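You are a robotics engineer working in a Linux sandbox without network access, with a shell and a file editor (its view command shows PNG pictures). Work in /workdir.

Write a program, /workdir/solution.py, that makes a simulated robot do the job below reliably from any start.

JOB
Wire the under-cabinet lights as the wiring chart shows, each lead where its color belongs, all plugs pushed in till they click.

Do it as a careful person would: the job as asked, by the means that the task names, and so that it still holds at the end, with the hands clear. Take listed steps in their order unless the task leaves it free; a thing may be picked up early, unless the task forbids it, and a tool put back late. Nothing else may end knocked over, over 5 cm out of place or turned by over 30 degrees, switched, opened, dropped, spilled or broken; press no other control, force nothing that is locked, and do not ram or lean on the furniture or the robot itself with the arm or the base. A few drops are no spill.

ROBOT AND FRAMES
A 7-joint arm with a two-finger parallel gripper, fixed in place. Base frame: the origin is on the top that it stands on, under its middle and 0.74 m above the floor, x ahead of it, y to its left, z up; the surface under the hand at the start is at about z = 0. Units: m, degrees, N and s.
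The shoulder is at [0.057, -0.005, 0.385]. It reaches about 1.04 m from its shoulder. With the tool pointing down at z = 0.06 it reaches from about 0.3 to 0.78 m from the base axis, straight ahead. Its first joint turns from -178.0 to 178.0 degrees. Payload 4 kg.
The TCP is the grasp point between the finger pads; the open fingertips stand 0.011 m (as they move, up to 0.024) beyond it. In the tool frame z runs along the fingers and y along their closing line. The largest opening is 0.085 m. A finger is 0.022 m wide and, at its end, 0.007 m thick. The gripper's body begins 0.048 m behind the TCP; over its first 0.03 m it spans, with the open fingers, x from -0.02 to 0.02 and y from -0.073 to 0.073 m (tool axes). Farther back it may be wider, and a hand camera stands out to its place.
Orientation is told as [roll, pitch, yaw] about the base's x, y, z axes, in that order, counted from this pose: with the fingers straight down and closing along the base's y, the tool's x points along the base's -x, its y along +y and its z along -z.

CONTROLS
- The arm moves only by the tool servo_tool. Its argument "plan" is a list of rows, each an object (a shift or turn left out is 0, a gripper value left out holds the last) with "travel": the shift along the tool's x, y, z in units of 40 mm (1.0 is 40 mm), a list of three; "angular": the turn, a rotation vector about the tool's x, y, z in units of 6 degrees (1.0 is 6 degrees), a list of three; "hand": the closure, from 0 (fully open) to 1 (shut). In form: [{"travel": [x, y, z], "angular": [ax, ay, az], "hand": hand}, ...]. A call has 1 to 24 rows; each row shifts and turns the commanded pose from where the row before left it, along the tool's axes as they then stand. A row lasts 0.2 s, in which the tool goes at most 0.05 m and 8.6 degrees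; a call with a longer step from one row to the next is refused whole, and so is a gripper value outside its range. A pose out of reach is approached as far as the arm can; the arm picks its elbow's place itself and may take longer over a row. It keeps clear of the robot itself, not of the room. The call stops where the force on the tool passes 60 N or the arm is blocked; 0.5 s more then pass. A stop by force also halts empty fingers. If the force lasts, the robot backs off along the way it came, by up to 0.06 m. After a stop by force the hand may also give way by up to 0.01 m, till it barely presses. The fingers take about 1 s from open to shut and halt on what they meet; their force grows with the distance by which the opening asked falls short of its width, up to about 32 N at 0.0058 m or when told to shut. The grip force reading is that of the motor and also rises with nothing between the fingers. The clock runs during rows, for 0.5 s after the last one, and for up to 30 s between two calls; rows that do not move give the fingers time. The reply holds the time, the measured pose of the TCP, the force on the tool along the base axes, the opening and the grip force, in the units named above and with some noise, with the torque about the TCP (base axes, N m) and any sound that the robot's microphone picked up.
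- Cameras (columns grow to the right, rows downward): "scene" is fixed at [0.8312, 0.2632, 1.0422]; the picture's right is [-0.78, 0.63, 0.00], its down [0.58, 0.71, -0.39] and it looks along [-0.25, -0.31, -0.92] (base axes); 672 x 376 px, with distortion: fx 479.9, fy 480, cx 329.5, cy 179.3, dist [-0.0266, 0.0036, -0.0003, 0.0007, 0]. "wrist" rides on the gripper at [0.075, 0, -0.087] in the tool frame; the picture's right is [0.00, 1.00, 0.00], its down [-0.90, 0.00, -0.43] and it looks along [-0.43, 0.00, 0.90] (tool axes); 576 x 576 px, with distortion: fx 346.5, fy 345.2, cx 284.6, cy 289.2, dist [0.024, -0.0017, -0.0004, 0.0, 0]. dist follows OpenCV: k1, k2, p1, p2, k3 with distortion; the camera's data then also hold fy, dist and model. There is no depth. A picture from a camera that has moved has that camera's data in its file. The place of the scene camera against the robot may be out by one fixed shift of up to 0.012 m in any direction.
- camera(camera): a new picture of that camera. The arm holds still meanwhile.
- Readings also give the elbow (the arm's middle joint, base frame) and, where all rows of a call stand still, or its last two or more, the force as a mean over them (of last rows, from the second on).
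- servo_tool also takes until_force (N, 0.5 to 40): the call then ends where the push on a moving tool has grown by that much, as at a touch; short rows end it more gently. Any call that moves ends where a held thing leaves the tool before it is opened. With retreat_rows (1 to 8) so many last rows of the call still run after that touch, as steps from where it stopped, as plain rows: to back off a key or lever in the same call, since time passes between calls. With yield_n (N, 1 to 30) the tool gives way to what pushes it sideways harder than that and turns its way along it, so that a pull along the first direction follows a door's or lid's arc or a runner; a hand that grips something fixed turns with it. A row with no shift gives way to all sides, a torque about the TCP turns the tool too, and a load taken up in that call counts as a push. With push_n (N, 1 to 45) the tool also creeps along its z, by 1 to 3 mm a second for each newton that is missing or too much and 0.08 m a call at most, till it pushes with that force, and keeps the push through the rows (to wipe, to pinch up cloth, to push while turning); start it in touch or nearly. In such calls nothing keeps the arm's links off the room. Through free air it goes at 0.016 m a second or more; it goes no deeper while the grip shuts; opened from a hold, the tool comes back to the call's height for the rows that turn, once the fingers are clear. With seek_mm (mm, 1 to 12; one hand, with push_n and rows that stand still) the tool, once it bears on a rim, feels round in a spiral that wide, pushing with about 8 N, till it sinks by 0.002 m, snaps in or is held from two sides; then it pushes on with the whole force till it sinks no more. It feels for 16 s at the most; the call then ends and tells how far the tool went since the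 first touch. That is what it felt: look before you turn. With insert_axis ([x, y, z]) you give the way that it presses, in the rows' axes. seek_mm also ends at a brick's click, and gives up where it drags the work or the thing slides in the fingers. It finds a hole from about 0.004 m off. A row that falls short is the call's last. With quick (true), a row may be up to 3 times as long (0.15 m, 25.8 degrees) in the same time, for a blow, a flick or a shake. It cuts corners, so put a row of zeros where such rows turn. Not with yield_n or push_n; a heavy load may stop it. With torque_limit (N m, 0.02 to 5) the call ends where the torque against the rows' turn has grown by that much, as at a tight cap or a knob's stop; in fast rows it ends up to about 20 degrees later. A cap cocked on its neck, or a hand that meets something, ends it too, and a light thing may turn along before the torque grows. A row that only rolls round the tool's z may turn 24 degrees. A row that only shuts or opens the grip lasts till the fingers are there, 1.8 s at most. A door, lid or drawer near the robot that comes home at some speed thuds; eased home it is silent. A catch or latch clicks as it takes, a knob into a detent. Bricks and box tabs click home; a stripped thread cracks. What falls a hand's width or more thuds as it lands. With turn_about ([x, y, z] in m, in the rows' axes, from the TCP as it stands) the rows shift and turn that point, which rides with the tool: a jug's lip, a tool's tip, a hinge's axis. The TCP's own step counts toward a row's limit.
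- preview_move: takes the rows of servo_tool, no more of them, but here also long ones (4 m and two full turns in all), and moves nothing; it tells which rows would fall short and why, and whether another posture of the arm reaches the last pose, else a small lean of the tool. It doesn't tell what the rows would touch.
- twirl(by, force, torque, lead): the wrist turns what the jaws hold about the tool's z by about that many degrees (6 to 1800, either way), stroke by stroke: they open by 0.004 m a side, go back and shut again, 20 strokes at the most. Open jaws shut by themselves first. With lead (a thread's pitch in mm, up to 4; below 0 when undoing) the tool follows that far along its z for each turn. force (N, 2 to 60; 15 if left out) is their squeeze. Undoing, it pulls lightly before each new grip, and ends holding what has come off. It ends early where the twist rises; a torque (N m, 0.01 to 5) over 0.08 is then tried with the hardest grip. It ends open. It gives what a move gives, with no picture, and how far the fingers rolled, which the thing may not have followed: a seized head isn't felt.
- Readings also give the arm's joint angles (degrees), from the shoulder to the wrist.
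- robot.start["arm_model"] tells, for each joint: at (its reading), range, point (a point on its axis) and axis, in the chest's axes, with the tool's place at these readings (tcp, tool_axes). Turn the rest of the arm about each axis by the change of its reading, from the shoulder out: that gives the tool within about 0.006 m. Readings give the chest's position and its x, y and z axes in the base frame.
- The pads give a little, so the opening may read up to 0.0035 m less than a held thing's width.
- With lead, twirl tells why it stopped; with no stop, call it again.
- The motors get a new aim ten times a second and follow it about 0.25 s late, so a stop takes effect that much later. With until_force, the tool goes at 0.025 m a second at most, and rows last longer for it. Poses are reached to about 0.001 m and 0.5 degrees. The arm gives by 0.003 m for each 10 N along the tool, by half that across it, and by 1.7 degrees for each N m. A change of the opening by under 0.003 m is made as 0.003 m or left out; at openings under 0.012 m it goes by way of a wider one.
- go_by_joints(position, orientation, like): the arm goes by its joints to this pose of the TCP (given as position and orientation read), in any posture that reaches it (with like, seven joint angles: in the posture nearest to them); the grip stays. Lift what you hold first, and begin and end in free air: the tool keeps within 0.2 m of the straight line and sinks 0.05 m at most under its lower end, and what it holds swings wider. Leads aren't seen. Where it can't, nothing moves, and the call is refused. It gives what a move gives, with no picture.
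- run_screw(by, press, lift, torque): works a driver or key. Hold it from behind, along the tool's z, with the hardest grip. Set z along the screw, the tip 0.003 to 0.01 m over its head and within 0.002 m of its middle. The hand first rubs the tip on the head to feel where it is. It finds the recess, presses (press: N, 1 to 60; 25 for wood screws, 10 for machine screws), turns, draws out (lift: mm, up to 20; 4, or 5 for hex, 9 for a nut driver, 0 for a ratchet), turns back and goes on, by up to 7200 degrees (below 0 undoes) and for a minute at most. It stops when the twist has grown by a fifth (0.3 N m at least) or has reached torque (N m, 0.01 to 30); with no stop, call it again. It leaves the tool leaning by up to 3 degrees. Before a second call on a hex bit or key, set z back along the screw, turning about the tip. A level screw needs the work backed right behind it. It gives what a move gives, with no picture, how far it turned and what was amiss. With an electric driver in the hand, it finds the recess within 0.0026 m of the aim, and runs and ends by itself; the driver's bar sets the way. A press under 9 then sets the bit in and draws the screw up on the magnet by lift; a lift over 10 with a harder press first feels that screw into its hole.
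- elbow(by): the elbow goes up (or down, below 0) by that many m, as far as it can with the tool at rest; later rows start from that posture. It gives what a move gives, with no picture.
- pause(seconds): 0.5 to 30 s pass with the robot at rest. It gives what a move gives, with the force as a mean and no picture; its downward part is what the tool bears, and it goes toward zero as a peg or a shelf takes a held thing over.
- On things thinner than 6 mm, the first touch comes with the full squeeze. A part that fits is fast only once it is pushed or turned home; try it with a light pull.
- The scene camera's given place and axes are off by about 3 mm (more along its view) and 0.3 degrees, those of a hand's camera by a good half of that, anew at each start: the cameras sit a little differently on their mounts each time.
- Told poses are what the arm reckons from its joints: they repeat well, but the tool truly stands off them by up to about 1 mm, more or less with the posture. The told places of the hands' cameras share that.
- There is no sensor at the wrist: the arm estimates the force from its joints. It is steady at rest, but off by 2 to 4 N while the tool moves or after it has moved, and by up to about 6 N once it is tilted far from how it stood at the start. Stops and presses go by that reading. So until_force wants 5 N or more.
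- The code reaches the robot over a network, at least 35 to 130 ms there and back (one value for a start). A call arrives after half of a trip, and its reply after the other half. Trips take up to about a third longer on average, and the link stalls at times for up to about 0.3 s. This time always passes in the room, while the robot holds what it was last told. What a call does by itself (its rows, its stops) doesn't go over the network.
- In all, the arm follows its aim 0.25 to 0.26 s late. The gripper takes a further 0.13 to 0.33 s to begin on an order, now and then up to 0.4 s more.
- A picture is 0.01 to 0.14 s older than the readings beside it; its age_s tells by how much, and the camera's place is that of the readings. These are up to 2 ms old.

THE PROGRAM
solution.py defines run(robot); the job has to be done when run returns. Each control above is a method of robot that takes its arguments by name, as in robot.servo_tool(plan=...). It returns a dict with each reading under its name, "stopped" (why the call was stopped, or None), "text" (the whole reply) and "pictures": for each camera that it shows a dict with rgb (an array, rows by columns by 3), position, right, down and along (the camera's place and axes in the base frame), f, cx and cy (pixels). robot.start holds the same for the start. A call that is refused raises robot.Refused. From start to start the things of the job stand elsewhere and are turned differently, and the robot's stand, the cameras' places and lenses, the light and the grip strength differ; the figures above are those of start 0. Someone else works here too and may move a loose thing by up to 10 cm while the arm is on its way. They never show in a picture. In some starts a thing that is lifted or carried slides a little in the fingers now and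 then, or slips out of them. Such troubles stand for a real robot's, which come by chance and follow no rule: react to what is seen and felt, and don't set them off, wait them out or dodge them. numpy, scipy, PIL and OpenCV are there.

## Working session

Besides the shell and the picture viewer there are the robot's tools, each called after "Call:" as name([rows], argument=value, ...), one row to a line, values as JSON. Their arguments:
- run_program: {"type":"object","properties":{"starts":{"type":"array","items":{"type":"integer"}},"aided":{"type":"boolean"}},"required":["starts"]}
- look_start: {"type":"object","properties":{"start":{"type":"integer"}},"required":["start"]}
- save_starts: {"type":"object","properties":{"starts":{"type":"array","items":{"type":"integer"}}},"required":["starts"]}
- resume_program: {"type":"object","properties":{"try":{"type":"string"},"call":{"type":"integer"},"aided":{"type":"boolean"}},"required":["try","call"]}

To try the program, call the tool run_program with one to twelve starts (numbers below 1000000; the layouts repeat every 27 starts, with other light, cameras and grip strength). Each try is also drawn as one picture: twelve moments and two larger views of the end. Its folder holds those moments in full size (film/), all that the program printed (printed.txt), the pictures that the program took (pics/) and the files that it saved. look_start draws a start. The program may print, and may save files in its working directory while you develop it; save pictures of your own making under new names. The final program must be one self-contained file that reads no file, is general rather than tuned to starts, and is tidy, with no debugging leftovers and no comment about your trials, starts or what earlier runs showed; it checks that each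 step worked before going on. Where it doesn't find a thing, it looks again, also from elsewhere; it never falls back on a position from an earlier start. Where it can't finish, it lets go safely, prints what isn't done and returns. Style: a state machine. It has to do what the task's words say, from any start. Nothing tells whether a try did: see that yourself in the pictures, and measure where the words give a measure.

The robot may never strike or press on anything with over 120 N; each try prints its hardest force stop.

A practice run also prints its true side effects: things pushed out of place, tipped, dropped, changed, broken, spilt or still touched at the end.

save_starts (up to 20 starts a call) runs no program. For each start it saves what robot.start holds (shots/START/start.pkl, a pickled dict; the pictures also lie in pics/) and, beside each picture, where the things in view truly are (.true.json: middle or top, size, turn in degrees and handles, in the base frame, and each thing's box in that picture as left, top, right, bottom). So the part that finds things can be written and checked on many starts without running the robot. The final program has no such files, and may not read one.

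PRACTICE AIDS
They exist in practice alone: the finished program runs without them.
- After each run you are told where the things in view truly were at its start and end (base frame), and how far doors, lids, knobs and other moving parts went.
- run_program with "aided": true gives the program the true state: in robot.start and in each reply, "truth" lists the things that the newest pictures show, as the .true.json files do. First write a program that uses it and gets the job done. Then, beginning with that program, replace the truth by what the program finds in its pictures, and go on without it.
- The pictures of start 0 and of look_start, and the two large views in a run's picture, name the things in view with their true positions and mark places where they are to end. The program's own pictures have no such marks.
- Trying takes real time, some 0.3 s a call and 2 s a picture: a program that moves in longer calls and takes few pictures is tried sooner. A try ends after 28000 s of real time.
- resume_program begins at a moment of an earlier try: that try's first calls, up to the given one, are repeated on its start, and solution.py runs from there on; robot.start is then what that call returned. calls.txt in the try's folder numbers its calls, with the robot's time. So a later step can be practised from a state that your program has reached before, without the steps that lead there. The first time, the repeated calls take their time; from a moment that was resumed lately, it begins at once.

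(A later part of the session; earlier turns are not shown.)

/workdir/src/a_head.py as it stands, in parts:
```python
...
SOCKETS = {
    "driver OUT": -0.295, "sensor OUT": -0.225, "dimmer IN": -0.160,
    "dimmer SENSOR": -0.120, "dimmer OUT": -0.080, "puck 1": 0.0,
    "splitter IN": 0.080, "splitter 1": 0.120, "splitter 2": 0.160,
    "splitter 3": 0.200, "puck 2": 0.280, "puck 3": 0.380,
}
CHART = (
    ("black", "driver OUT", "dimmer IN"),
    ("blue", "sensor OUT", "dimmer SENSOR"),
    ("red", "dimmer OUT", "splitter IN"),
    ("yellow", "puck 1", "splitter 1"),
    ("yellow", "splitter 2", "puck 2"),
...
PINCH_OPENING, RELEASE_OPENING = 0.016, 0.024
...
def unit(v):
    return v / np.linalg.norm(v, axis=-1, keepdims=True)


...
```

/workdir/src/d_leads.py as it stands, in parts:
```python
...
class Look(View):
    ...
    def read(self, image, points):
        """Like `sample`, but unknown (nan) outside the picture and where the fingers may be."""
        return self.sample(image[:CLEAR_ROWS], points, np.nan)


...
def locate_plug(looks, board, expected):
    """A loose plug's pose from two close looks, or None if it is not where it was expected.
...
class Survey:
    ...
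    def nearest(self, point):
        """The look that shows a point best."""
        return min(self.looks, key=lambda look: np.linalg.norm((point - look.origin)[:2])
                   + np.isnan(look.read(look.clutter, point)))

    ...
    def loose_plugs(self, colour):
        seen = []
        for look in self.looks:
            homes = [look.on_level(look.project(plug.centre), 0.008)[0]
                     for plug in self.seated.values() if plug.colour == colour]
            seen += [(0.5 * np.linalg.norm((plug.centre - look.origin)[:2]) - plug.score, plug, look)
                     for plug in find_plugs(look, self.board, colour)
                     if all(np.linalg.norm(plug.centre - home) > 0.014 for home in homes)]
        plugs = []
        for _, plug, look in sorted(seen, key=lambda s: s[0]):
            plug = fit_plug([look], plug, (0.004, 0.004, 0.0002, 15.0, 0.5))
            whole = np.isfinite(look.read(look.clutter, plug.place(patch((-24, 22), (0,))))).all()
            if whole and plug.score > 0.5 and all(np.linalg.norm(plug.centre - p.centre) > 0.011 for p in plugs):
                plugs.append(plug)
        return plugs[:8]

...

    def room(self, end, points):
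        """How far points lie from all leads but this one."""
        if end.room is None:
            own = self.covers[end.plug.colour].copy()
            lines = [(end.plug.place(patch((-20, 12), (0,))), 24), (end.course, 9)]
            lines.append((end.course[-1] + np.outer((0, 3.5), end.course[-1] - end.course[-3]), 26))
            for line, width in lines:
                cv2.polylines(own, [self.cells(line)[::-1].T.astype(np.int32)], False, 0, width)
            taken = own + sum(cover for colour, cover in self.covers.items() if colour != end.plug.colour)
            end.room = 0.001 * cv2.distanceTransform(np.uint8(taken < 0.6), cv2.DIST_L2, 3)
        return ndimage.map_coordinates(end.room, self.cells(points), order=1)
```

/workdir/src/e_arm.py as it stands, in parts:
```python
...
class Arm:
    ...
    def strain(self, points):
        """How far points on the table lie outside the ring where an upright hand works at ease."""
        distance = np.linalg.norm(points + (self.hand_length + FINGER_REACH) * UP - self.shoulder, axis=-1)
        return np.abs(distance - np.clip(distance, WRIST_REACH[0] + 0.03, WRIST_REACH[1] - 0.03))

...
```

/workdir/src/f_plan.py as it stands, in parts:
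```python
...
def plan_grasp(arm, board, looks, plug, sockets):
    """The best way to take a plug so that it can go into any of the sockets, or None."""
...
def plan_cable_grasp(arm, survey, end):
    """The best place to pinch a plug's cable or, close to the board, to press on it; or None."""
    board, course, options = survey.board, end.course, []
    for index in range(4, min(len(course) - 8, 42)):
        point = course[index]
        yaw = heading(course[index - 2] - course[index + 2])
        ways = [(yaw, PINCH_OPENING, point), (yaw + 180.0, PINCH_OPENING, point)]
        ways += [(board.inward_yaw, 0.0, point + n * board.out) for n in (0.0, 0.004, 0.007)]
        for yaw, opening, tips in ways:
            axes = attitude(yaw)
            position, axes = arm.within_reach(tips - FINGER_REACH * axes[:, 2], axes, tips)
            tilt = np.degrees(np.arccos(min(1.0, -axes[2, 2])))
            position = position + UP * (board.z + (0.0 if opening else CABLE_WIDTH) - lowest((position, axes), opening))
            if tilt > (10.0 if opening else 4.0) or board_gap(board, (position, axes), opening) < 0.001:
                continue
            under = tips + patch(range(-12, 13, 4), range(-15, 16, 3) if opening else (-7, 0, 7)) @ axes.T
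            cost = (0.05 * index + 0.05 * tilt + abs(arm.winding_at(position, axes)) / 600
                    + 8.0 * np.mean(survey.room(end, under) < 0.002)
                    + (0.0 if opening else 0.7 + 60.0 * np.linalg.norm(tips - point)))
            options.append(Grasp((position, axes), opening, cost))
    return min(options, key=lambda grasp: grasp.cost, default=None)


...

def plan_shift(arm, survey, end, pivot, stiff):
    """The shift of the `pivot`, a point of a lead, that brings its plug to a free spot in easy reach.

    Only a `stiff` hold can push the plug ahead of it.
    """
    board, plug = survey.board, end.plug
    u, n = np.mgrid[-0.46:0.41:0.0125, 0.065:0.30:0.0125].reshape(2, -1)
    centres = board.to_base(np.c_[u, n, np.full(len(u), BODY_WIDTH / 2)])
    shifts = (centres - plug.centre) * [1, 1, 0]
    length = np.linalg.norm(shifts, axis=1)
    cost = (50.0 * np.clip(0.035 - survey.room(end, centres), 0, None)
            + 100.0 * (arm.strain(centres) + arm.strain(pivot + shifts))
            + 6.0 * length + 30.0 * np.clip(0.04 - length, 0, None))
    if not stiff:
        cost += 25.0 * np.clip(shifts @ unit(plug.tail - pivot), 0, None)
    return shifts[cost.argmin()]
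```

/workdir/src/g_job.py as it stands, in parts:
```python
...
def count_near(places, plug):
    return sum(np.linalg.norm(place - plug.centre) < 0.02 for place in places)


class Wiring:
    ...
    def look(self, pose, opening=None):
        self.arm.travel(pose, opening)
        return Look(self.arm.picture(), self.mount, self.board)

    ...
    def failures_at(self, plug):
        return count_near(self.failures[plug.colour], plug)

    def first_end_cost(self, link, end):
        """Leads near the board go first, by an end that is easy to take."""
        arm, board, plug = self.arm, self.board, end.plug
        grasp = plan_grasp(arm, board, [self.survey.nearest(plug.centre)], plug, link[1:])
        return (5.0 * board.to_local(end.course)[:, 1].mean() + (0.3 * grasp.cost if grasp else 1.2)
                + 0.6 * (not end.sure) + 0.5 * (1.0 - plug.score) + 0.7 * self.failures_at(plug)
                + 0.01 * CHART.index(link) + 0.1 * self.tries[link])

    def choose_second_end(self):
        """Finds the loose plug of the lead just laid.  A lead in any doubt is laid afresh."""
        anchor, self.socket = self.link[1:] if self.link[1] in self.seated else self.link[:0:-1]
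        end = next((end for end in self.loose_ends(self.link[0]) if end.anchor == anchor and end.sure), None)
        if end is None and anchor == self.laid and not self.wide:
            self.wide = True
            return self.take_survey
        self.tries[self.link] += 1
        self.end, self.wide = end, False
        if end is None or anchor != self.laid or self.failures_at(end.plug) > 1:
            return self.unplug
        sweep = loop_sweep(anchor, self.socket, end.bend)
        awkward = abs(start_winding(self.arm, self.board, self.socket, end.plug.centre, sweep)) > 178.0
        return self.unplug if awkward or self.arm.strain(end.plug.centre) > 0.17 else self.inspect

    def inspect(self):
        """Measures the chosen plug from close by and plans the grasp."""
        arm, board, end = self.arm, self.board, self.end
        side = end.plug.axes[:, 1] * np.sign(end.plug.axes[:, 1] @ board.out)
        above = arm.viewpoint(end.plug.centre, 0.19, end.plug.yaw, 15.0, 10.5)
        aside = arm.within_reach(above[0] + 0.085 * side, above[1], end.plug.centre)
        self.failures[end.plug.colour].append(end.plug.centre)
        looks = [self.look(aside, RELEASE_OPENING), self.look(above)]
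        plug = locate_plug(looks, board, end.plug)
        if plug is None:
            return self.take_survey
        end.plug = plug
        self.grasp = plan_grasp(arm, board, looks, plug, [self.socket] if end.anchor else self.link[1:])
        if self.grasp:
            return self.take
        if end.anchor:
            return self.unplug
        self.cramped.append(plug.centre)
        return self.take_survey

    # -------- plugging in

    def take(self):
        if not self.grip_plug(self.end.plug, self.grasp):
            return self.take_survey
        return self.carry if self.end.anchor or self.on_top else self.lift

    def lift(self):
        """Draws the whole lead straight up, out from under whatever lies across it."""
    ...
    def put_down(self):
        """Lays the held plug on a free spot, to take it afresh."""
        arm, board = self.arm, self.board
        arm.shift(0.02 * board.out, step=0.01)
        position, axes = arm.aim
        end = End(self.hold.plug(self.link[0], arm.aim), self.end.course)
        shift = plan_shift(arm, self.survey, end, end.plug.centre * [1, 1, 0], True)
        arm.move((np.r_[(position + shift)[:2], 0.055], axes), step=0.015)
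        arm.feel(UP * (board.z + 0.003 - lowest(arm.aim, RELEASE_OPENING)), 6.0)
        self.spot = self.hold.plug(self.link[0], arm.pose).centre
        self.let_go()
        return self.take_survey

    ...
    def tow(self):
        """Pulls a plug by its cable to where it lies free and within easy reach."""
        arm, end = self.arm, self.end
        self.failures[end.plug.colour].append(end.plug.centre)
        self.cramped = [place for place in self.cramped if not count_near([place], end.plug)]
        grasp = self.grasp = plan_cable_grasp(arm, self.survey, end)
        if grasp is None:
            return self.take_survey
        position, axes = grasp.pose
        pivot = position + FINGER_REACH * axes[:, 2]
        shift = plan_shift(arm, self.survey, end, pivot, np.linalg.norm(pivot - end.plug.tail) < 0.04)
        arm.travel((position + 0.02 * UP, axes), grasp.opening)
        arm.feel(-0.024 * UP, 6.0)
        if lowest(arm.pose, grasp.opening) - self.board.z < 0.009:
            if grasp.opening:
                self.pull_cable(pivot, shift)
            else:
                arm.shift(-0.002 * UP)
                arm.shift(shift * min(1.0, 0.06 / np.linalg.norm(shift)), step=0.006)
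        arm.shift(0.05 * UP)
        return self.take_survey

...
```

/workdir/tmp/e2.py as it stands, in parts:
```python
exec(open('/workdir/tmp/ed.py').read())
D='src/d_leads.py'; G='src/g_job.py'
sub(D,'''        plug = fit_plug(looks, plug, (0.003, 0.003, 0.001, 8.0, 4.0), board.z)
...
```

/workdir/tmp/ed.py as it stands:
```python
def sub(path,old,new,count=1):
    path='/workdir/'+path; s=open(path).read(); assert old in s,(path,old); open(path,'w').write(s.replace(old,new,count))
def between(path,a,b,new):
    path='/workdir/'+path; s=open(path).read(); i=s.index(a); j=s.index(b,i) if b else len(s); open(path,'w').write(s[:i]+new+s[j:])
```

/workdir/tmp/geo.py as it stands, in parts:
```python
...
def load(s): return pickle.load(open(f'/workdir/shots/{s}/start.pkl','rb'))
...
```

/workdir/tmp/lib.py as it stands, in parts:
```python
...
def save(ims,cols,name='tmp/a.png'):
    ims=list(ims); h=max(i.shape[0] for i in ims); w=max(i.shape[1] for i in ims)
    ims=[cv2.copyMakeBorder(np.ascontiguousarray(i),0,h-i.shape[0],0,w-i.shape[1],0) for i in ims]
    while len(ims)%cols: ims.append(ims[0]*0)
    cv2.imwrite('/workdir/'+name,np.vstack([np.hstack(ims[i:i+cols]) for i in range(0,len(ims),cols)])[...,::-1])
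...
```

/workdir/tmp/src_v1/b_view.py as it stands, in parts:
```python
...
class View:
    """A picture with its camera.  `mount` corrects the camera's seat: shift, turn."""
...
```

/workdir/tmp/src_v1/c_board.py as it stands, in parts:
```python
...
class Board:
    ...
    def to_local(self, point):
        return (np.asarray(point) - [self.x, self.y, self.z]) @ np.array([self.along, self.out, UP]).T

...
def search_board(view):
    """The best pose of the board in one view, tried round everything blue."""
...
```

View /workdir/tmp/a.png

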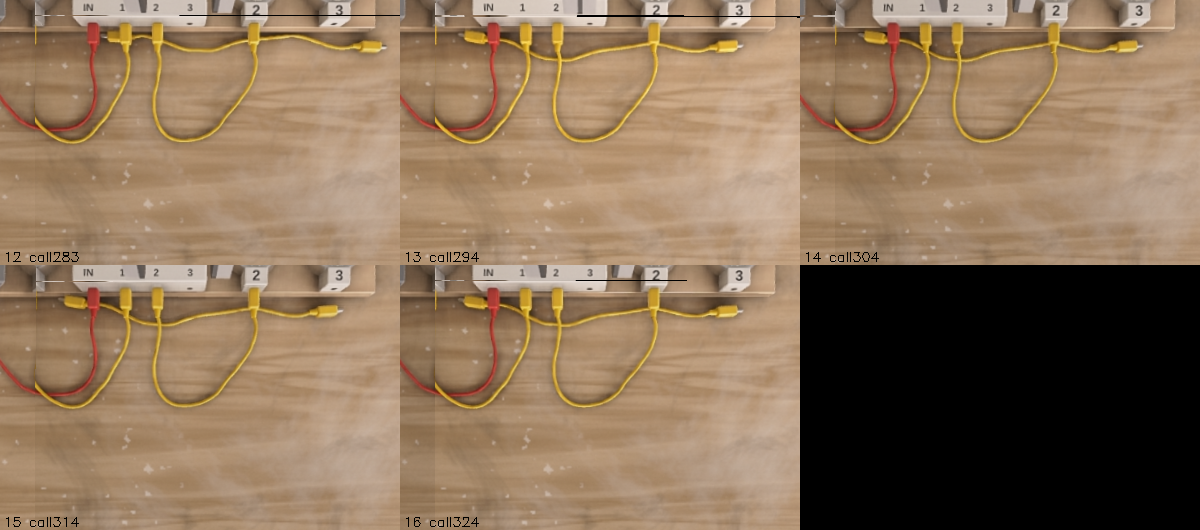

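```bash
cd /workdir && cat > tmp/e3.py <<'E'
exec(open('/workdir/tmp/ed.py').read())
D='src/d_leads.py'; G='src/g_job.py'; F='src/f_plan.py'
sub(D,'''    def room(self, end, points):''','''    def fenced(self, points):
        """Whether points lie so close before a seated plug that fingers there would strain it."""
        u, n, _ = np.moveaxis(self.board.to_local(points), -1, 0)
        taken = np.array([SOCKETS[socket] for socket in self.seated])
        return (np.abs(u[..., None] - taken) < 0.022).any(-1) & (n < 0.10)

    def room(self, end, points):''')
sub(F,'''                    + 8.0 * np.mean(survey.room(end, under) < 0.002)
''','''                    + 8.0 * np.mean(survey.room(end, under) < 0.002) + 3.0 * survey.fenced(tips)
''')
sub(F,'''def plan_shift(arm, survey, end, pivot, stiff):
    """The shift of the `pivot`, a point of a lead, that brings its plug to a free spot in easy reach.

    Only a `stiff` hold can push the plug ahead of it.
    """
    board, plug = survey.board, end.plug
''','''def plan_shift(arm, survey, end, pivot=None):
    """The shift that brings a plug to a free spot in easy reach.

    With a `pivot`, the plug is towed over the table by that point of its cable.
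    """
    board, plug = survey.board, end.plug
''')
between(F,"    cost = (50.0 * np.clip(0.035",None,'''    cost = (50.0 * np.clip(0.035 - survey.room(end, centres), 0, None) + 100.0 * arm.strain(centres)
            + 6.0 * length + 30.0 * np.clip(0.04 - length, 0, None))
    if pivot is not None:
        ways = pivot + np.linspace(0.1, 1.0, 10)[:, None, None] * shifts
        cost += 100.0 * arm.strain(ways[-1]) + 30.0 * survey.fenced(ways).any(0)
        if np.linalg.norm(pivot - plug.tail) > 0.04:          # a longer piece of cable cannot push
            cost += 25.0 * np.clip(shifts @ unit(plug.tail - pivot), 0, None)
    return shifts[cost.argmin()]

''')
sub(G,"plan_shift(arm, self.survey, end, end.plug.centre * [1, 1, 0], True)","plan_shift(arm, self.survey, end)")
sub(G,"plan_shift(arm, self.survey, end, pivot, np.linalg.norm(pivot - end.plug.tail) < 0.04)","plan_shift(arm, self.survey, end, pivot)")
between(G,"    def first_end_cost","    def choose_second_end",'''    def first_end_cost(self, link, end):
        """Leads near the board go first, before loops cover them, and by an end that is easy to take."""
        arm, board, plug = self.arm, self.board, end.plug
        grasp = plan_grasp(arm, board, [self.survey.nearest(plug.centre)], plug, link[1:])
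        effort = min(0.3 * grasp.cost, 1.0) if grasp else 1.2
        return (25.0 * board.to_local(end.course)[:, 1].mean() + effort + 0.6 * (not end.sure)
                + 0.5 * (1.0 - plug.score) + 0.6 * count_near(self.cramped, plug) + 1.2 * self.failures_at(plug)
                + 0.01 * CHART.index(link) + 0.1 * self.tries[link])

''')
between(G,"        self.failures[end.plug.colour].append(end.plug.centre)\n        looks","    # -------- plugging in",'''        self.failures[end.plug.colour].append(end.plug.centre)
        looks = [self.look(aside, RELEASE_OPENING), self.look(above)]
        plug = locate_plug(looks, board, end.plug)
        if plug is None or count_near([seated.centre for seated in self.seated.values()], plug):
            return self.take_survey
        end.plug = plug
        self.grasp = plan_grasp(arm, board, looks, plug, [self.socket] if end.anchor else self.link[1:])
        if self.grasp:
            return self.take
        if end.anchor:
            return self.unplug
        self.cramped.append(self.failures[plug.colour].pop())
        return self.take_survey

''')
sub(D,'''                     if all(np.linalg.norm(plug.centre - home) > 0.014 for home in homes)]''','''                     if all(np.linalg.norm(plug.centre - home) > (0.024 if abs(plug.axis @ self.board.out) > 0.8 else 0.014)
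                            for home in homes)]''')
E
python tmp/e3.py && ./build.sh && sed -n '/def loose_plugs/,/return plugs/p' src/d_leads.py
```

```text
    def loose_plugs(self, colour):
        seen = []
        for look in self.looks:
            homes = [look.on_level(look.project(plug.centre), 0.008)[0]
                     for plug in self.seated.values() if plug.colour == colour]
            seen += [(0.5 * np.linalg.norm((plug.centre - look.origin)[:2]) - plug.score, plug, look)
                     for plug in find_plugs(look, self.board, colour)
                     if all(np.linalg.norm(plug.centre - home) > (0.024 if abs(plug.axis @ self.board.out) > 0.8 else 0.014)
                            for home in homes)]
        plugs = []
        for _, plug, look in sorted(seen, key=lambda s: s[0]):
            plug = fit_plug([look], plug, (0.004, 0.004, 0.0002, 15.0, 0.5))
            whole = np.isfinite(look.read(look.clutter, plug.place(patch((-24, 22), (0,))))).all()
            if whole and plug.score > 0.5 and all(np.linalg.norm(plug.centre - p.centre) > 0.011 for p in plugs):
                plugs.append(plug)
        return plugs[:8]
```

Call:
run_program(starts=[27,28,29,31,32,34,37,43,45,51,53,75])

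```text
start 27: the program ran to its end; ended at 703 s after 320 calls; force stops 0; side effects: none; picture: runs/025_start27/film.png
truly, at the start (base frame, m): black lead middle [0.592, -0.154, 0.003]; black plug middle [0.715, -0.265, 0.007], turned -156.0 degrees; black plug middle [0.468, -0.042, 0.007], turned -163.0 degrees; blue lead middle [0.651, -0.14, 0.003]; blue plug middle [0.778, -0.252, 0.007], turned -171.0 degrees; blue plug middle [0.525, -0.028, 0.007], turned -180.0 degrees; red lead middle [0.769, -0.143, 0.003]; red plug middle [0.873, -0.274, 0.007], turned -172.0 degrees; red plug middle [0.666, -0.012, 0.007], turned -161.0 degrees; yellow lead middle [0.319, 0.12, 0.003]; yellow plug middle [0.454, 0.023, 0.007], turned 78.0 degrees; yellow plug middle [0.184, 0.218, 0.007], turned 73.0 degrees; yellow lead middle [0.447, 0.236, 0.003]; yellow plug middle [0.573, 0.127, 0.007], turned 73.0 degrees; yellow plug middle [0.32, 0.344, 0.007], turned 69.0 degrees; yellow lead middle [0.402, 0.193, 0.003]
truly, at the end (base frame, m): black lead middle [0.697, -0.17, 0.017]; black plug middle [0.692, -0.284, 0.032], turned -38.0 degrees; black plug middle [0.596, -0.188, 0.032], turned -152.0 degrees; blue lead middle [0.662, -0.131, 0.017]; blue plug middle [0.641, -0.236, 0.032], turned -30.0 degrees; blue plug middle [0.566, -0.162, 0.032], turned -116.0 degrees; red lead middle [0.536, -0.013, 0.019]; red plug middle [0.427, -0.019, 0.033], turned 46.0 degrees; red plug middle [0.54, -0.132, 0.032], turned -176.0 degrees; yellow lead middle [0.507, 0.021, 0.016]; yellow plug middle [0.483, -0.075, 0.032], turned 176.0 degrees; yellow plug middle [0.398, 0.01, 0.032], turned -146.0 degrees; yellow lead middle [0.339, 0.179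, 0.02]; yellow plug middle [0.215, 0.193, 0.032], turned 28.0 degrees; yellow plug middle [0.342, 0.066, 0.032], turned 51.0 degrees; yellow lead middle [0.395, 0.133, 0.016]
seated 12 calls 320 t 702.7 mishaps 0 seeks 0 refused 0 pops 0 {'inspect>take_survey': 1}

start 28: the program ran to its end; ended at 754 s after 357 calls; force stops 0; side effects: none; picture: runs/025_start28/film.png
truly, at the start (base frame, m): black lead middle [0.358, -0.114, 0.004]; black plug middle [0.246, -0.236, 0.007], turned 83.0 degrees; black plug middle [0.478, 0.003, 0.007], turned -68.0 degrees; blue lead middle [0.319, -0.133, 0.003]; blue plug middle [0.182, -0.223, 0.007], turned 74.0 degrees; blue plug middle [0.475, -0.072, 0.007], turned 55.0 degrees; red lead middle [0.466, -0.104, 0.003]; red plug middle [0.361, -0.233, 0.007], turned 112.0 degrees; red plug middle [0.563, 0.03, 0.007], turned 117.0 degrees; yellow lead middle [0.661, 0.207, 0.003]; yellow plug middle [0.547, 0.086, 0.007], turned -21.0 degrees; yellow plug middle [0.775, 0.329, 0.007], turned -24.0 degrees; yellow lead middle [0.723, 0.064, 0.004]; yellow plug middle [0.579, -0.019, 0.007], turned -51.0 degrees; yellow plug middle [0.871, 0.138, 0.007], turned 22.0 degrees; yellow lead middle [0.817, 0.143, 0.003]
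truly, at the end (base frame, m): black lead middle [0.395, -0.132, 0.02]; black plug middle [0.377, -0.031, 0.032], turned -41.0 degrees; black plug middle [0.282, -0.126, 0.033], turned 56.0 degrees; blue lead middle [0.434, -0.097, 0.016]; blue plug middle [0.33, -0.075, 0.032], turned -133.0 degrees; blue plug middle [0.404, -0.001, 0.032], turned -149.0 degrees; red lead middle [0.553, 0.03, 0.019]; red plug middle [0.547, 0.139, 0.032], turned -10.0 degrees; red plug middle [0.434, 0.026, 0.032], turned 130.0 degrees; yellow lead middle [0.587, 0.058, 0.017]; yellow plug middle [0.575, 0.167, 0.033], turned -32.0 degrees; yellow plug middle [0.49, 0.082, 0.032], turned 138.0 degrees; yellow lead middle [0.699, 0.17, 0.018]; yellow plug middle [0.688, 0.28, 0.032], turned -20.0 degrees; yellow plug middle [0.603, 0.195, 0.033], turned 155.0 degrees; yellow lead middle [0.746, 0.229, 0.015]
seated 12 calls 357 t 753.8 mishaps 0 seeks 0 refused 0 pops 0 {'insert>level': 1, 'level>release': 1, 'inspect>take_survey': 3, 'choose>tow': 1}

start 29: the program ran to its end; ended at 762 s after 342 calls; force stops 0; side effects: none; picture: runs/025_start29/film.png
truly, at the start (base frame, m): black lead middle [0.364, -0.089, 0.003]; black plug middle [0.248, -0.202, 0.011], turned -73.0 degrees; black plug middle [0.502, 0.004, 0.007], turned 117.0 degrees; blue lead middle [0.334, -0.144, 0.007]; blue plug middle [0.274, -0.303, 0.007], turned -12.0 degrees; blue plug middle [0.411, 0.007, 0.007], turned 148.0 degrees; red lead middle [0.308, -0.175, 0.005]; red plug middle [0.158, -0.252, 0.007], turned -57.0 degrees; red plug middle [0.461, -0.105, 0.007], turned 109.0 degrees; yellow lead middle [0.626, 0.201, 0.003]; yellow plug middle [0.501,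 0.09, 0.007], turned -27.0 degrees; yellow plug middle [0.75, 0.311, 0.007], turned -29.0 degrees; yellow lead middle [0.737, 0.214, 0.003]; yellow plug middle [0.62, 0.095, 0.007], turned -20.0 degrees; yellow plug middle [0.853, 0.333, 0.007], turned -25.0 degrees; yellow lead middle [0.814, 0.059, 0.003]
truly, at the end (base frame, m): black lead middle [0.39, -0.133, 0.015]; black plug middle [0.282, -0.126, 0.033], turned -123.0 degrees; black plug middle [0.377, -0.031, 0.032], turned 160.0 degrees; blue lead middle [0.429, -0.103, 0.02]; blue plug middle [0.404, -0.001, 0.032], turned -135.0 degrees; blue plug middle [0.33, -0.075, 0.032], turned -135.0 degrees; red lead middle [0.549, 0.025, 0.022]; red plug middle [0.547, 0.139, 0.032], turned -135.0 degrees; red plug middle [0.434, 0.026, 0.032], turned -135.0 degrees; yellow lead middle [0.586, 0.058, 0.016]; yellow plug middle [0.49, 0.082, 0.032], turned -35.0 degrees; yellow plug middle [0.575, 0.167, 0.032], turned 163.0 degrees; yellow lead middle [0.746, 0.229, 0.015]; yellow plug middle [0.759, 0.351, 0.032], turned 42.0 degrees; yellow plug middle [0.632, 0.224, 0.033], turned 146.0 degrees; yellow lead middle [0.701, 0.171, 0.017]
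seated 12 calls 342 t 761.7 mishaps 0 seeks 0 refused 0 pops 0 {'inspect>take_survey': 2, 'choose>tow': 1}

start 31: the program ran to its end; ended at 691 s after 316 calls; force stops 0; side effects: none; picture: runs/025_start31/film.png
truly, at the start (base frame, m): black lead middle [0.696, -0.225, 0.003]; black plug middle [0.804, -0.352, 0.007], turned -163.0 degrees; black plug middle [0.588, -0.098, 0.007], turned -170.0 degrees; blue lead middle [0.684, -0.136, 0.003]; blue plug middle [0.806, -0.253, 0.007], turned -173.0 degrees; blue plug middle [0.563, -0.018, 0.007], turned 178.0 degrees; red lead middle [0.735, -0.037, 0.003]; red plug middle [0.857, -0.151, 0.007], turned -163.0 degrees; red plug middle [0.613, 0.076, 0.007], turned -152.0 degrees; yellow lead middle [0.328, 0.141, 0.003]; yellow plug middle [0.455, 0.035, 0.007], turned 76.0 degrees; yellow plug middle [0.21, 0.255, 0.007], turned 106.0 degrees; yellow lead middle [0.381, 0.063, 0.004]; yellow plug middle [0.48, -0.07, 0.007], turned 63.0 degrees; yellow plug middle [0.309, 0.21, 0.007], turned 108.0 degrees; yellow lead middle [0.406, 0.242, 0.003]
truly, at the end (base frame, m): black lead middle [0.698, -0.172, 0.016]; black plug middle [0.596, -0.188, 0.032], turned -26.0 degrees; black plug middle [0.692, -0.284, 0.032], turned 145.0 degrees; blue lead middle [0.662, -0.131, 0.018]; blue plug middle [0.566, -0.162, 0.032], turned 40.0 degrees; blue plug middle [0.641, -0.236, 0.032], turned 136.0 degrees; red lead middle [0.537, -0.013, 0.02]; red plug middle [0.427, -0.019, 0.032], turned 45.0 degrees; red plug middle [0.54, -0.132, 0.032], turned -60.0 degrees; yellow lead middle [0.394, 0.134, 0.015]; yellow plug middle [0.285, 0.123, 0.032], turned 136.0 degrees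; yellow plug middle [0.37, 0.038, 0.032], turned -137.0 degrees; yellow lead middle [0.507, 0.013, 0.016]; yellow plug middle [0.398, 0.01, 0.033], turned 50.0 degrees; yellow plug middle [0.483, -0.075, 0.032], turned -156.0 degrees; yellow lead middle [0.339, 0.18, 0.02]
seated 12 calls 316 t 691.2 mishaps 0 seeks 0 refused 0 pops 0 {}

start 32: the program ran to its end; ended at 810 s after 388 calls; force stops 0; side effects: none; picture: runs/025_start32/film.png
truly, at the start (base frame, m): black lead middle [0.331, -0.092, 0.004]; black plug middle [0.215, -0.209, 0.007], turned 136.0 degrees; black plug middle [0.439, 0.031, 0.007], turned 57.0 degrees; blue lead middle [0.431, -0.083, 0.003]; blue plug middle [0.321, -0.211, 0.007], turned 105.0 degrees; blue plug middle [0.541, 0.046, 0.007], turned 94.0 degrees; red lead middle [0.43, -0.02, 0.004]; red plug middle [0.333, -0.149, 0.007], turned 66.0 degrees; red plug middle [0.542, 0.1, 0.007], turned 140.0 degrees; yellow lead middle [0.712, 0.23, 0.003]; yellow plug middle [0.592, 0.114, 0.007], turned -24.0 degrees; yellow plug middle [0.832, 0.346, 0.007], turned -27.0 degrees; yellow lead middle [0.777, 0.082, 0.003]; yellow plug middle [0.652, -0.029, 0.007], turned -25.0 degrees; yellow plug middle [0.903, 0.192, 0.007], turned -29.0 degrees; yellow lead middle [0.683, 0.1, 0.003]
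truly, at the end (base frame, m): black lead middle [0.397, -0.128, 0.02]; black plug middle [0.282, -0.126, 0.033], turned -123.0 degrees; black plug middle [0.377, -0.031, 0.033], turned 68.0 degrees; blue lead middle [0.436, -0.095, 0.017]; blue plug middle [0.404, -0.001, 0.032], turned -39.0 degrees; blue plug middle [0.33, -0.075, 0.032], turned 91.0 degrees; red lead middle [0.551, 0.027, 0.016]; red plug middle [0.435, 0.026, 0.032], turned 116.0 degrees; red plug middle [0.547, 0.139, 0.032], turned 136.0 degrees; yellow lead middle [0.588, 0.057, 0.016]; yellow plug middle [0.575, 0.166, 0.032], turned -171.0 degrees; yellow plug middle [0.49, 0.082, 0.032], turned 142.0 degrees; yellow lead middle [0.747, 0.229, 0.017]; yellow plug middle [0.759, 0.351, 0.032], turned 45.0 degrees; yellow plug middle [0.632, 0.224, 0.033], turned 128.0 degrees; yellow lead middle [0.7, 0.171, 0.017]
seated 12 calls 388 t 809.5 mishaps 1 seeks 0 refused 0 pops 0 {'inspect>take_survey': 6, 'choose>tow': 1, 'recover>take_survey': 1}

start 34: the program ran to its end; ended at 1196 s after 551 calls; force stops 0; side effects: none; picture: runs/025_start34/film.png
truly, at the start (base frame, m): black lead middle [0.589, -0.185, 0.003]; black plug middle [0.714, -0.295, 0.007], turned -155.0 degrees; black plug middle [0.464, -0.075, 0.007], turned -162.0 degrees; blue lead middle [0.648, -0.115, 0.004]; blue plug middle [0.805, -0.165, 0.007], turned 173.0 degrees; blue plug middle [0.5, -0.037, 0.007], turned -159.0 degrees; red lead middle [0.699, -0.09, 0.003]; red plug middle [0.79, -0.228, 0.007], turned -142.0 degrees; red plug middle [0.609, 0.05, 0.007], turned -130.0 degrees; yellow lead middle [0.34, 0.043, 0.003]; yellow plug middle [0.433, -0.095, 0.007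], turned 56.0 degrees; yellow plug middle [0.247, 0.181, 0.007], turned 53.0 degrees; yellow lead middle [0.434, 0.133, 0.003]; yellow plug middle [0.544, 0.008, 0.007], turned 65.0 degrees; yellow plug middle [0.324, 0.258, 0.007], turned 61.0 degrees; yellow lead middle [0.468, 0.223, 0.003]
truly, at the end (base frame, m): black lead middle [0.663, -0.207, 0.016]; black plug middle [0.656, -0.319, 0.032], turned 28.0 degrees; black plug middle [0.561, -0.224, 0.032], turned -158.0 degrees; blue lead middle [0.626, -0.166, 0.018]; blue plug middle [0.531, -0.197, 0.032], turned 9.0 degrees; blue plug middle [0.605, -0.271, 0.032], turned -82.0 degrees; red lead middle [0.5, -0.049, 0.016]; red plug middle [0.391, -0.054, 0.032], turned 45.0 degrees; red plug middle [0.504, -0.167, 0.032], turned -147.0 degrees; yellow lead middle [0.295, 0.152, 0.02]; yellow plug middle [0.179, 0.158, 0.032], turned -149.0 degrees; yellow plug middle [0.306, 0.031, 0.032], turned -55.0 degrees; yellow lead middle [0.36, 0.097, 0.015]; yellow plug middle [0.25, 0.087, 0.032], turned 128.0 degrees; yellow plug middle [0.335, 0.002, 0.032], turned -150.0 degrees; yellow lead middle [0.473, -0.016, 0.017]
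seated 12 calls 551 t 1196.0 mishaps 1 seeks 0 refused 0 pops 5 {'inspect>take_survey': 2, 'lift>put_down': 2, 'recover>put_down': 1, 'put_down>take_survey': 3, 'check>take_survey': 2, 'choose_second_end>unplug': 3, 'unplug>lift': 3, 'insert>level': 1, 'level>withdraw': 1, 'withdraw>put_down': 1}

start 37: the program ran to its end; ended at 821 s after 383 calls; force stops 0; side effects: none; picture: runs/025_start37/film.png
truly, at the start (base frame, m): black lead middle [0.548, -0.132, 0.003]; black plug middle [0.658, -0.257, 0.007], turned -138.0 degrees; black plug middle [0.437, -0.007, 0.007], turned -154.0 degrees; blue lead middle [0.626, -0.17, 0.003]; blue plug middle [0.745, -0.289, 0.007], turned 171.0 degrees; blue plug middle [0.506, -0.051, 0.007], turned -178.0 degrees; red lead middle [0.604, -0.055, 0.003]; red plug middle [0.748, -0.141, 0.007], turned -151.0 degrees; red plug middle [0.461, 0.03, 0.007], turned -141.0 degrees; yellow lead middle [0.263, 0.169, 0.003]; yellow plug middle [0.384, 0.054, 0.007], turned 68.0 degrees; yellow plug middle [0.142, 0.284, 0.007], turned 66.0 degrees; yellow lead middle [0.394, 0.191, 0.003]; yellow plug middle [0.521, 0.082, 0.007], turned 73.0 degrees; yellow plug middle [0.268, 0.299, 0.007], turned 69.0 degrees; yellow lead middle [0.412, 0.324, 0.003]
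truly, at the end (base frame, m): black lead middle [0.627, -0.1, 0.017]; black plug middle [0.526, -0.117, 0.033], turned 33.0 degrees; black plug middle [0.621, -0.213, 0.032], turned -115.0 degrees; blue lead middle [0.592, -0.061, 0.02]; blue plug middle [0.496, -0.091, 0.032], turned 61.0 degrees; blue plug middle [0.57, -0.165, 0.032], turned -171.0 degrees; red lead middle [0.466, 0.057, 0.018]; red plug middle [0.469, -0.061, 0.032], turned -84.0 degrees; red plug middle [0.356, 0.052, 0.032], turned -47.0 degrees; yellow lead middle [0.436, 0.092, 0.015]; yellow plug middle [0.412, -0.005, 0.032], turned 162.0 degrees; yellow plug middle [0.328, 0.08, 0.032], turned -57.0 degrees; yellow lead middle [0.324, 0.204, 0.016]; yellow plug middle [0.299, 0.109, 0.032], turned 131.0 degrees; yellow plug middle [0.215, 0.193, 0.033], turned -135.0 degrees; yellow lead middle [0.267, 0.251, 0.018]
seated 12 calls 383 t 820.8 mishaps 0 seeks 0 refused 0 pops 0 {'calibrate>find_board': 1, 'inspect>take_survey': 4, 'choose>tow': 1}

start 43: the program ran to its end; ended at 824 s after 381 calls; force stops 0; side effects: none; picture: runs/025_start43/film.png
truly, at the start (base frame, m): black lead middle [0.589, 0.311, 0.003]; black plug middle [0.752, 0.284, 0.007], turned -85.0 degrees; black plug middle [0.425, 0.336, 0.007], turned -146.0 degrees; blue lead middle [0.701, 0.321, 0.003]; blue plug middle [0.869, 0.323, 0.007], turned -114.0 degrees; blue plug middle [0.537, 0.296, 0.007], turned -163.0 degrees; red lead middle [0.544, 0.405, 0.003]; red plug middle [0.711, 0.413, 0.007], turned -117.0 degrees; red plug middle [0.378, 0.396, 0.007], turned -107.0 degrees; yellow lead middle [0.243, 0.4, 0.003]; yellow plug middle [0.402, 0.449, 0.007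], turned 129.0 degrees; yellow plug middle [0.083, 0.35, 0.007], turned 127.0 degrees; yellow lead middle [0.251, 0.486, 0.003]; yellow plug middle [0.416, 0.508, 0.007], turned 121.0 degrees; yellow plug middle [0.085, 0.464, 0.007], turned 117.0 degrees; yellow lead middle [0.201, 0.555, 0.003]
truly, at the end (base frame, m): black lead middle [0.615, 0.372, 0.016]; black plug middle [0.555, 0.288, 0.032], turned 47.0 degrees; black plug middle [0.69, 0.288, 0.032], turned -172.0 degrees; blue lead middle [0.56, 0.375, 0.018]; blue plug middle [0.515, 0.286, 0.032], turned 34.0 degrees; blue plug middle [0.62, 0.286, 0.032], turned -140.0 degrees; red lead middle [0.389, 0.369, 0.018]; red plug middle [0.475, 0.289, 0.033], turned 84.0 degrees; red plug middle [0.315, 0.288, 0.032], turned -16.0 degrees; yellow lead middle [0.346, 0.372, 0.015]; yellow plug middle [0.395, 0.288, 0.032], turned -13.0 degrees; yellow plug middle [0.275, 0.288, 0.033], turned -95.0 degrees; yellow lead middle [0.185, 0.373, 0.016]; yellow plug middle [0.115, 0.288, 0.032], turned 70.0 degrees; yellow plug middle [0.235, 0.288, 0.032], turned 87.0 degrees; yellow lead middle [0.112, 0.366, 0.02]
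seated 12 calls 380 t 823.5 mishaps 0 seeks 0 refused 1 pops 0 {'inspect>take_survey': 6, 'choose>tow': 1}

start 45: the program ran to its end; ended at 654 s after 311 calls; force stops 0; side effects: none; picture: runs/025_start45/film.png
truly, at the start (base frame, m): black lead middle [0.55, -0.105, 0.003]; black plug middle [0.684, -0.205, 0.007], turned -151.0 degrees; black plug middle [0.417, -0.004, 0.007], turned -158.0 degrees; blue lead middle [0.638, -0.093, 0.003]; blue plug middle [0.76, -0.21, 0.007], turned -173.0 degrees; blue plug middle [0.517, 0.025, 0.007], turned 178.0 degrees; red lead middle [0.667, -0.053, 0.003]; red plug middle [0.794, -0.16, 0.007], turned -160.0 degrees; red plug middle [0.539, 0.054, 0.007], turned -150.0 degrees; yellow lead middle [0.234, 0.221, 0.003]; yellow plug middle [0.368, 0.122, 0.007], turned 75.0 degrees; yellow plug middle [0.1, 0.321, 0.007], turned 73.0 degrees; yellow lead middle [0.358, 0.298, 0.003]; yellow plug middle [0.479, 0.183, 0.007], turned 70.0 degrees; yellow plug middle [0.237, 0.413, 0.007], turned 66.0 degrees; yellow lead middle [0.482, 0.283, 0.003]
truly, at the end (base frame, m): black lead middle [0.627, -0.1, 0.015]; black plug middle [0.621, -0.213, 0.032], turned -75.0 degrees; black plug middle [0.526, -0.118, 0.032], turned -138.0 degrees; blue lead middle [0.591, -0.06, 0.018]; blue plug middle [0.496, -0.091, 0.032], turned 24.0 degrees; blue plug middle [0.57, -0.165, 0.032], turned 175.0 degrees; red lead middle [0.466, 0.058, 0.018]; red plug middle [0.356, 0.052, 0.032], turned 120.0 degrees; red plug middle [0.469, -0.061, 0.031], turned 48.0 degrees; yellow lead middle [0.436, 0.092, 0.016]; yellow plug middle [0.328, 0.08, 0.032], turned 121.0 degrees; yellow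 plug middle [0.412, -0.005, 0.032], turned 88.0 degrees; yellow lead middle [0.325, 0.203, 0.017]; yellow plug middle [0.215, 0.193, 0.033], turned 28.0 degrees; yellow plug middle [0.299, 0.109, 0.033], turned -135.0 degrees; yellow lead middle [0.267, 0.252, 0.019]
seated 12 calls 311 t 653.7 mishaps 0 seeks 0 refused 0 pops 0 {}

start 51: the program ran to its end; ended at 1201 s after 539 calls; force stops 0; side effects: none; picture: runs/025_start51/film.png
truly, at the start (base frame, m): black lead middle [0.311, 0.234, 0.003]; black plug middle [0.32, 0.068, 0.007], turned 159.0 degrees; black plug middle [0.303, 0.401, 0.007], turned 152.0 degrees; blue lead middle [0.368, 0.202, 0.003]; blue plug middle [0.378, 0.033, 0.007], turned 144.0 degrees; blue plug middle [0.359, 0.37, 0.007], turned 135.0 degrees; red lead middle [0.462, 0.212, 0.003]; red plug middle [0.494, 0.048, 0.007], turned 161.0 degrees; red plug middle [0.431, 0.376, 0.007], turned 171.0 degrees; yellow lead middle [0.297, 0.665, 0.003]; yellow plug middle [0.307, 0.499, 0.007], turned 25.0 degrees; yellow plug middle [0.286, 0.832, 0.007], turned 23.0 degrees; yellow lead middle [0.361, 0.656, 0.003]; yellow plug middle [0.36, 0.489, 0.007], turned 24.0 degrees; yellow plug middle [0.362, 0.823, 0.007], turned 19.0 degrees; yellow lead middle [0.55, 0.533, 0.003]
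truly, at the end (base frame, m): black lead middle [0.372, 0.185, 0.017]; black plug middle [0.289, 0.245, 0.033], turned -46.0 degrees; black plug middle [0.289, 0.11, 0.033], turned 100.0 degrees; blue lead middle [0.375, 0.242, 0.016]; blue plug middle [0.286, 0.18, 0.032], turned -3.0 degrees; blue plug middle [0.286, 0.285, 0.032], turned -152.0 degrees; red lead middle [0.369, 0.411, 0.016]; red plug middle [0.289, 0.325, 0.032], turned 19.0 degrees; red plug middle [0.288, 0.485, 0.032], turned -81.0 degrees; yellow lead middle [0.37, 0.456, 0.018]; yellow plug middle [0.289, 0.525, 0.032], turned -157.0 degrees; yellow plug middle [0.289, 0.405, 0.033], turned 90.0 degrees; yellow lead middle [0.374, 0.616, 0.015]; yellow plug middle [0.289, 0.685, 0.032], turned 98.0 degrees; yellow plug middle [0.289, 0.565, 0.032], turned -164.0 degrees; yellow lead middle [0.366, 0.69, 0.015]
seated 12 calls 539 t 1201.4 mishaps 0 seeks 0 refused 0 pops 4 {'inspect>take_survey': 1, 'choose>tow': 1, 'lift>put_down': 1, 'put_down>take_survey': 3, 'check>take_survey': 1, 'choose_second_end>unplug': 3, 'unplug>lift': 3, 'insert>level': 2, 'level>withdraw': 2, 'withdraw>put_down': 2, 'choose_second_end>take_survey': 1}

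start 53: the program ran to its end; ended at 102 s after 31 calls; force stops 0; side effects: none; picture: runs/025_start53/film.png
truly, at the start (base frame, m): black lead middle [0.636, 0.334, 0.004]; black plug middle [0.802, 0.341, 0.007], turned -153.0 degrees; black plug middle [0.475, 0.306, 0.007], turned -155.0 degrees; blue lead middle [0.567, 0.351, 0.004]; blue plug middle [0.733, 0.37, 0.007], turned -168.0 degrees; blue plug middle [0.4, 0.339, 0.007], turned 161.0 degrees; red lead middle [0.642, 0.419, 0.003]; red plug middle [0.808, 0.398, 0.007], turned -128.0 degrees; red plug middle [0.477, 0.44, 0.007], turned -117.0 degrees; yellow lead middle [0.239, 0.369, 0.003]; yellow plug middle [0.405, 0.385, 0.007], turned 115.0 degrees; yellow plug middle [0.073, 0.353, 0.007], turned 141.0 degrees; yellow lead middle [0.167, 0.361, 0.004]; yellow plug middle [0.33, 0.331, 0.007], turned 81.0 degrees; yellow plug middle [-0.001, 0.371, 0.007], turned 71.0 degrees; yellow lead middle [0.28, 0.563, 0.003]
truly, at the end (base frame, m): black lead middle [0.636, 0.334, 0.004]; black plug middle [0.802, 0.341, 0.007], turned -153.0 degrees; black plug middle [0.475, 0.306, 0.007], turned -155.0 degrees; blue lead middle [0.567, 0.351, 0.004]; blue plug middle [0.733, 0.37, 0.007], turned -168.0 degrees; blue plug middle [0.4, 0.339, 0.007], turned 161.0 degrees; red lead middle [0.642, 0.419, 0.003]; red plug middle [0.808, 0.398, 0.007], turned -128.0 degrees; red plug middle [0.477, 0.44, 0.007], turned -117.0 degrees; yellow lead middle [0.239, 0.369, 0.003]; yellow plug middle [0.405, 0.385, 0.007], turned 115.0 degrees; yellow plug middle [0.073, 0.353, 0.007], turned 141.0 degrees; yellow lead middle [0.167, 0.361, 0.004]; yellow plug middle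 [0.33, 0.331, 0.007], turned 81.0 degrees; yellow plug middle [-0.001, 0.371, 0.007], turned 71.0 degrees; yellow lead middle [0.28, 0.563, 0.003]
Not done: the black lead from driver OUT to dimmer IN.
Not done: the blue lead from sensor OUT to dimmer SENSOR.
Not done: the red lead from dimmer OUT to splitter IN.
Not done: the yellow lead from puck 1 to splitter 1.
Not done: the yellow lead from splitter 2 to puck 2.
Not done: the yellow lead from splitter 3 to puck 3.
seated 0 calls 29 t 101.5 mishaps 1 seeks 0 refused 2 pops 0 {'find_board>find_board': 6, 'recover>find_board': 1, 'find_board>finish': 1}

start 75: the program ran to its end; ended at 844 s after 386 calls; force stops 0; side effects: none; picture: runs/025_start75/film.png
truly, at the start (base frame, m): black lead middle [0.309, -0.122, 0.003]; black plug middle [0.189, -0.238, 0.007], turned 110.0 degrees; black plug middle [0.429, -0.007, 0.007], turned 103.0 degrees; blue lead middle [0.367, -0.165, 0.003]; blue plug middle [0.243, -0.28, 0.007], turned 94.0 degrees; blue plug middle [0.49, -0.049, 0.007], turned 85.0 degrees; red lead middle [0.476, -0.15, 0.003]; red plug middle [0.355, -0.265, 0.007], turned 103.0 degrees; red plug middle [0.596, -0.034, 0.007], turned 114.0 degrees; yellow lead middle [0.684, 0.273, 0.003]; yellow plug middle [0.561, 0.16, 0.007], turned -99.0 degrees; yellow plug middle [0.806, 0.387, 0.007], turned -43.0 degrees; yellow lead middle [0.595, 0.171, 0.004]; yellow plug middle [0.476, 0.054, 0.007], turned -66.0 degrees; yellow plug middle [0.717, 0.284, 0.007], turned 41.0 degrees; yellow lead middle [0.759, 0.037, 0.003]
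truly, at the end (base frame, m): black lead middle [0.394, -0.133, 0.017]; black plug middle [0.377, -0.031, 0.033], turned -113.0 degrees; black plug middle [0.282, -0.126, 0.033], turned 57.0 degrees; blue lead middle [0.436, -0.094, 0.016]; blue plug middle [0.33, -0.075, 0.032], turned -83.0 degrees; blue plug middle [0.404, -0.001, 0.032], turned 144.0 degrees; red lead middle [0.553, 0.03, 0.019]; red plug middle [0.547, 0.139, 0.032], turned -17.0 degrees; red plug middle [0.434, 0.026, 0.032], turned 153.0 degrees; yellow lead middle [0.699, 0.171, 0.016]; yellow plug middle [0.603, 0.196, 0.032], turned 38.0 degrees; yellow plug middle [0.688, 0.28, 0.032], turned 151.0 degrees; yellow lead middle [0.586, 0.057, 0.017]; yellow plug middle [0.49, 0.082, 0.032], turned -24.0 degrees; yellow plug middle [0.575, 0.167, 0.032], turned -152.0 degrees; yellow lead middle [0.747, 0.229, 0.017]
seated 12 calls 386 t 843.8 mishaps 0 seeks 0 refused 0 pops 0 {'choose_second_end>take_survey': 1, 'inspect>take_survey': 4, 'choose>tow': 2}
```

```bash
cd /workdir && cut -c1-200 runs/025_start53/log.txt | sed -E 's/ F \[[^]]*\]//' | head -70; ls runs/025_start53/pics | head -30
```

```text
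> find_board
    call 1 go_by_joints 0 {} t 5.1 pos [-0.0257, -0.8022, 0.3418] op 0.0852 j [-103, 58, -26, 34, 26, 63, 170]  
    pic 0 call 2 ['stopped', 'text', 'taken', 'pictures']
    call 3 go_by_joints 0 {} t 22.9 pos [-0.3205, -0.7466, 0.3277] op 0.0852 j [-108, 59, 33, 36, -32, 57, -151]  
    pic 1 call 4 
< find_board  => find_board cpu 0.7
> find_board
    call 5 go_by_joints 0 {} t 31.4 pos [0.4498, 0.0001, 0.4998] op 0.0852 j [-1, 18, -1, 68, 0, 104, 0]  
    pic 2 call 6 
    call 7 go_by_joints 0 {} t 41.4 pos [-0.0261, -0.802, 0.3432] op 0.0852 j [-102, 58, -22, 34, 21, 63, 171]  
    pic 3 call 8 
    call 9 go_by_joints 0 {} t 58.4 pos [-0.3189, -0.7452, 0.3284] op 0.0852 j [-107, 59, 34, 37, -34, 56, -150]  
    pic 4 call 10 
< find_board  => find_board cpu 0.7
> find_board
    call 11 go_by_joints 0 {} t 67.0 pos [0.45, -0.0, 0.4999] op 0.0852 j [-2, 18, -2, 68, 1, 104, 0]  
    pic 5 call 12 
< find_board  => find_board cpu 0.3
> find_board
    call 13 go_by_joints 0 {} t 70.4 pos [0.3181, 0.3182, 0.5] op 0.0852 j [49, 21, -2, 64, 0, 105, -6]  
    pic 6 call 14 
< find_board  => find_board cpu 0.3
> find_board
    call 15 go_by_joints 0 {} t 73.6 pos [-0.0006, 0.4496, 0.5001] op 0.0852 j [96, 28, -2, 53, 0, 109, -8]  
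    pic 7 call 16 
    refused go_by_joints it found no way there; nothing moved
    call 17 servo_tool 17 {} t 78.4 pos [-0.0548, 0.4343, 0.3658] op 0.0852 j [89, 26, -29, 84, 16, 77, -139]  
    pic 8 call 18 
    refused go_by_joints it found no way there; nothing moved
    call 19 servo_tool 12 {} t 82.7 pos [-0.109, 0.2787, 0.3656] op 0.0852 j [68, 27, -81, 104, 29, 78, -175]  
    call 20 servo_tool 23 {} t 83.5 pos [-0.109, 0.2792, 0.3656] op 0.0852 j [67, 27, -81, 104, 29, 78, -175]  
    call 21 servo_tool 22 {} t 84.3 pos [-0.109, 0.2792, 0.3656] op 0.0852 j [67, 27, -81, 104, 29, 78, -175]  
    call 22 servo_tool 23 {} t 85.1 pos [-0.109, 0.2792, 0.3656] op 0.0852 j [67, 27, -81, 104, 29, 78, -175]  
    call 23 servo_tool 22 {} t 85.9 pos [-0.109, 0.2792, 0.3656] op 0.0852 j [67, 27, -81, 104, 29, 78, -175]  
! find_board Blocked('the arm fell short')
> recover
    call 24 servo_tool 1 {} t 87.5 pos [-0.109, 0.2792, 0.3656] op 0.024 j [67, 27, -81, 104, 29, 78, -175]  
< recover  => find_board cpu 0.0
> find_board
    call 25 go_by_joints 0 {} t 97.4 pos [0.3185, -0.3184, 0.4997] op 0.024 j [-50, 21, 1, 64, 1, 105, 6]  
    pic 9 call 26 
< find_board  => find_board cpu 0.2
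> find_board
    call 27 go_by_joints 0 {} t 100.5 pos [-0.0003, -0.4506, 0.5004] op 0.024 j [-96, 28, 3, 53, 0, 109, 8]  
    pic 10 call 28 
< find_board  => find_board cpu 0.2
> find_board
< find_board  => finish cpu 0.0
> finish
    call 29 servo_tool 1 {} t 101.5 pos [-0.0001, -0.4498, 0.5002] op 0.024 j [-95, 28, 3, 53, 0, 109, 8]  
< finish  => None cpu 0.0
000_scene.json
000_scene.png
000_wrist.json
000_wrist.png
003_wrist.json
003_wrist.png
006_wrist.json
006_wrist.png
009_scene.json
009_scene.png
012_wrist.json
012_wrist.png
015_wrist.json
015_wrist.png
018_wrist.json
018_wrist.png
020_wrist.json
020_wrist.png
023_wrist.json
023_wrist.png
026_wrist.json
026_wrist.png
038_wrist.json
038_wrist.png
040_wrist.json
040_wrist.png
```

Call:
save_starts(starts=[53,37,43,80,107,134,70,97,78,105])

```text
shots/53: start.pkl, pics/000_scene.true.json, pics/000_wrist.true.json
shots/37: start.pkl, pics/000_scene.true.json, pics/000_wrist.true.json
shots/43: start.pkl, pics/000_scene.true.json, pics/000_wrist.true.json
shots/80: start.pkl, pics/000_scene.true.json, pics/000_wrist.true.json
shots/107: start.pkl, pics/000_scene.true.json, pics/000_wrist.true.json
shots/134: start.pkl, pics/000_scene.true.json, pics/000_wrist.true.json
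shots/70: start.pkl, pics/000_scene.true.json, pics/000_wrist.true.json
shots/97: start.pkl, pics/000_scene.true.json, pics/000_wrist.true.json
shots/78: start.pkl, pics/000_scene.true.json, pics/000_wrist.true.json
shots/105: start.pkl, pics/000_scene.true.json, pics/000_wrist.true.json
```

```bash
cd /workdir && cat > tmp/v14.py <<'E'
exec(open('/workdir/tmp/lib.py').read())
D=pickle.load(open('runs/025_start53/dev.pkl','rb')); st=pickle.load(open('shots/53/start.pkl','rb'))
P=[st['pictures']['scene'],st['pictures']['wrist']]+[D['pics'][i] for i in (2,5,6,7)]
ims=[]
for p in P:
    v=View(p); B,sc=search_board(v); print(B,sc)
    ims.append(cv2.resize(p['rgb'],(int(p['rgb'].shape[1]*376/p['rgb'].shape[0]),376)))
save([np.hstack(ims[:3]),np.hstack(ims[3:])],1)
E
python tmp/v14.py
```

```text
Board(x=np.float64(-0.24415421487617014), y=np.float64(-1.0301180483805712), yaw=np.float64(171.83999999999997), z=0.0) 0.8989854442318539
Board(x=np.float64(0.3949852052994971), y=np.float64(0.14470672201473742), yaw=np.float64(204.23999999999998), z=0.0) 0.5909792870263396
Board(x=np.float64(-0.24265421487617014), y=np.float64(-1.0286180483805714), yaw=np.float64(171.83999999999997), z=0.0) 0.8981383805104604
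Board(x=np.float64(-0.6367524108269843), y=np.float64(-0.22128685897421674), yaw=np.float64(106.56), z=0.0) 0.545450582208973
Board(x=np.float64(-0.2851273006633112), y=np.float64(-0.4008262304358715), yaw=np.float64(295.20000000000005), z=0.0) 0.5727482838319384
Board(x=np.float64(-0.159194763358258), y=np.float64(0.2677622913070358), yaw=np.float64(70.74000000000001), z=0.0) 0.6062237480669237
```

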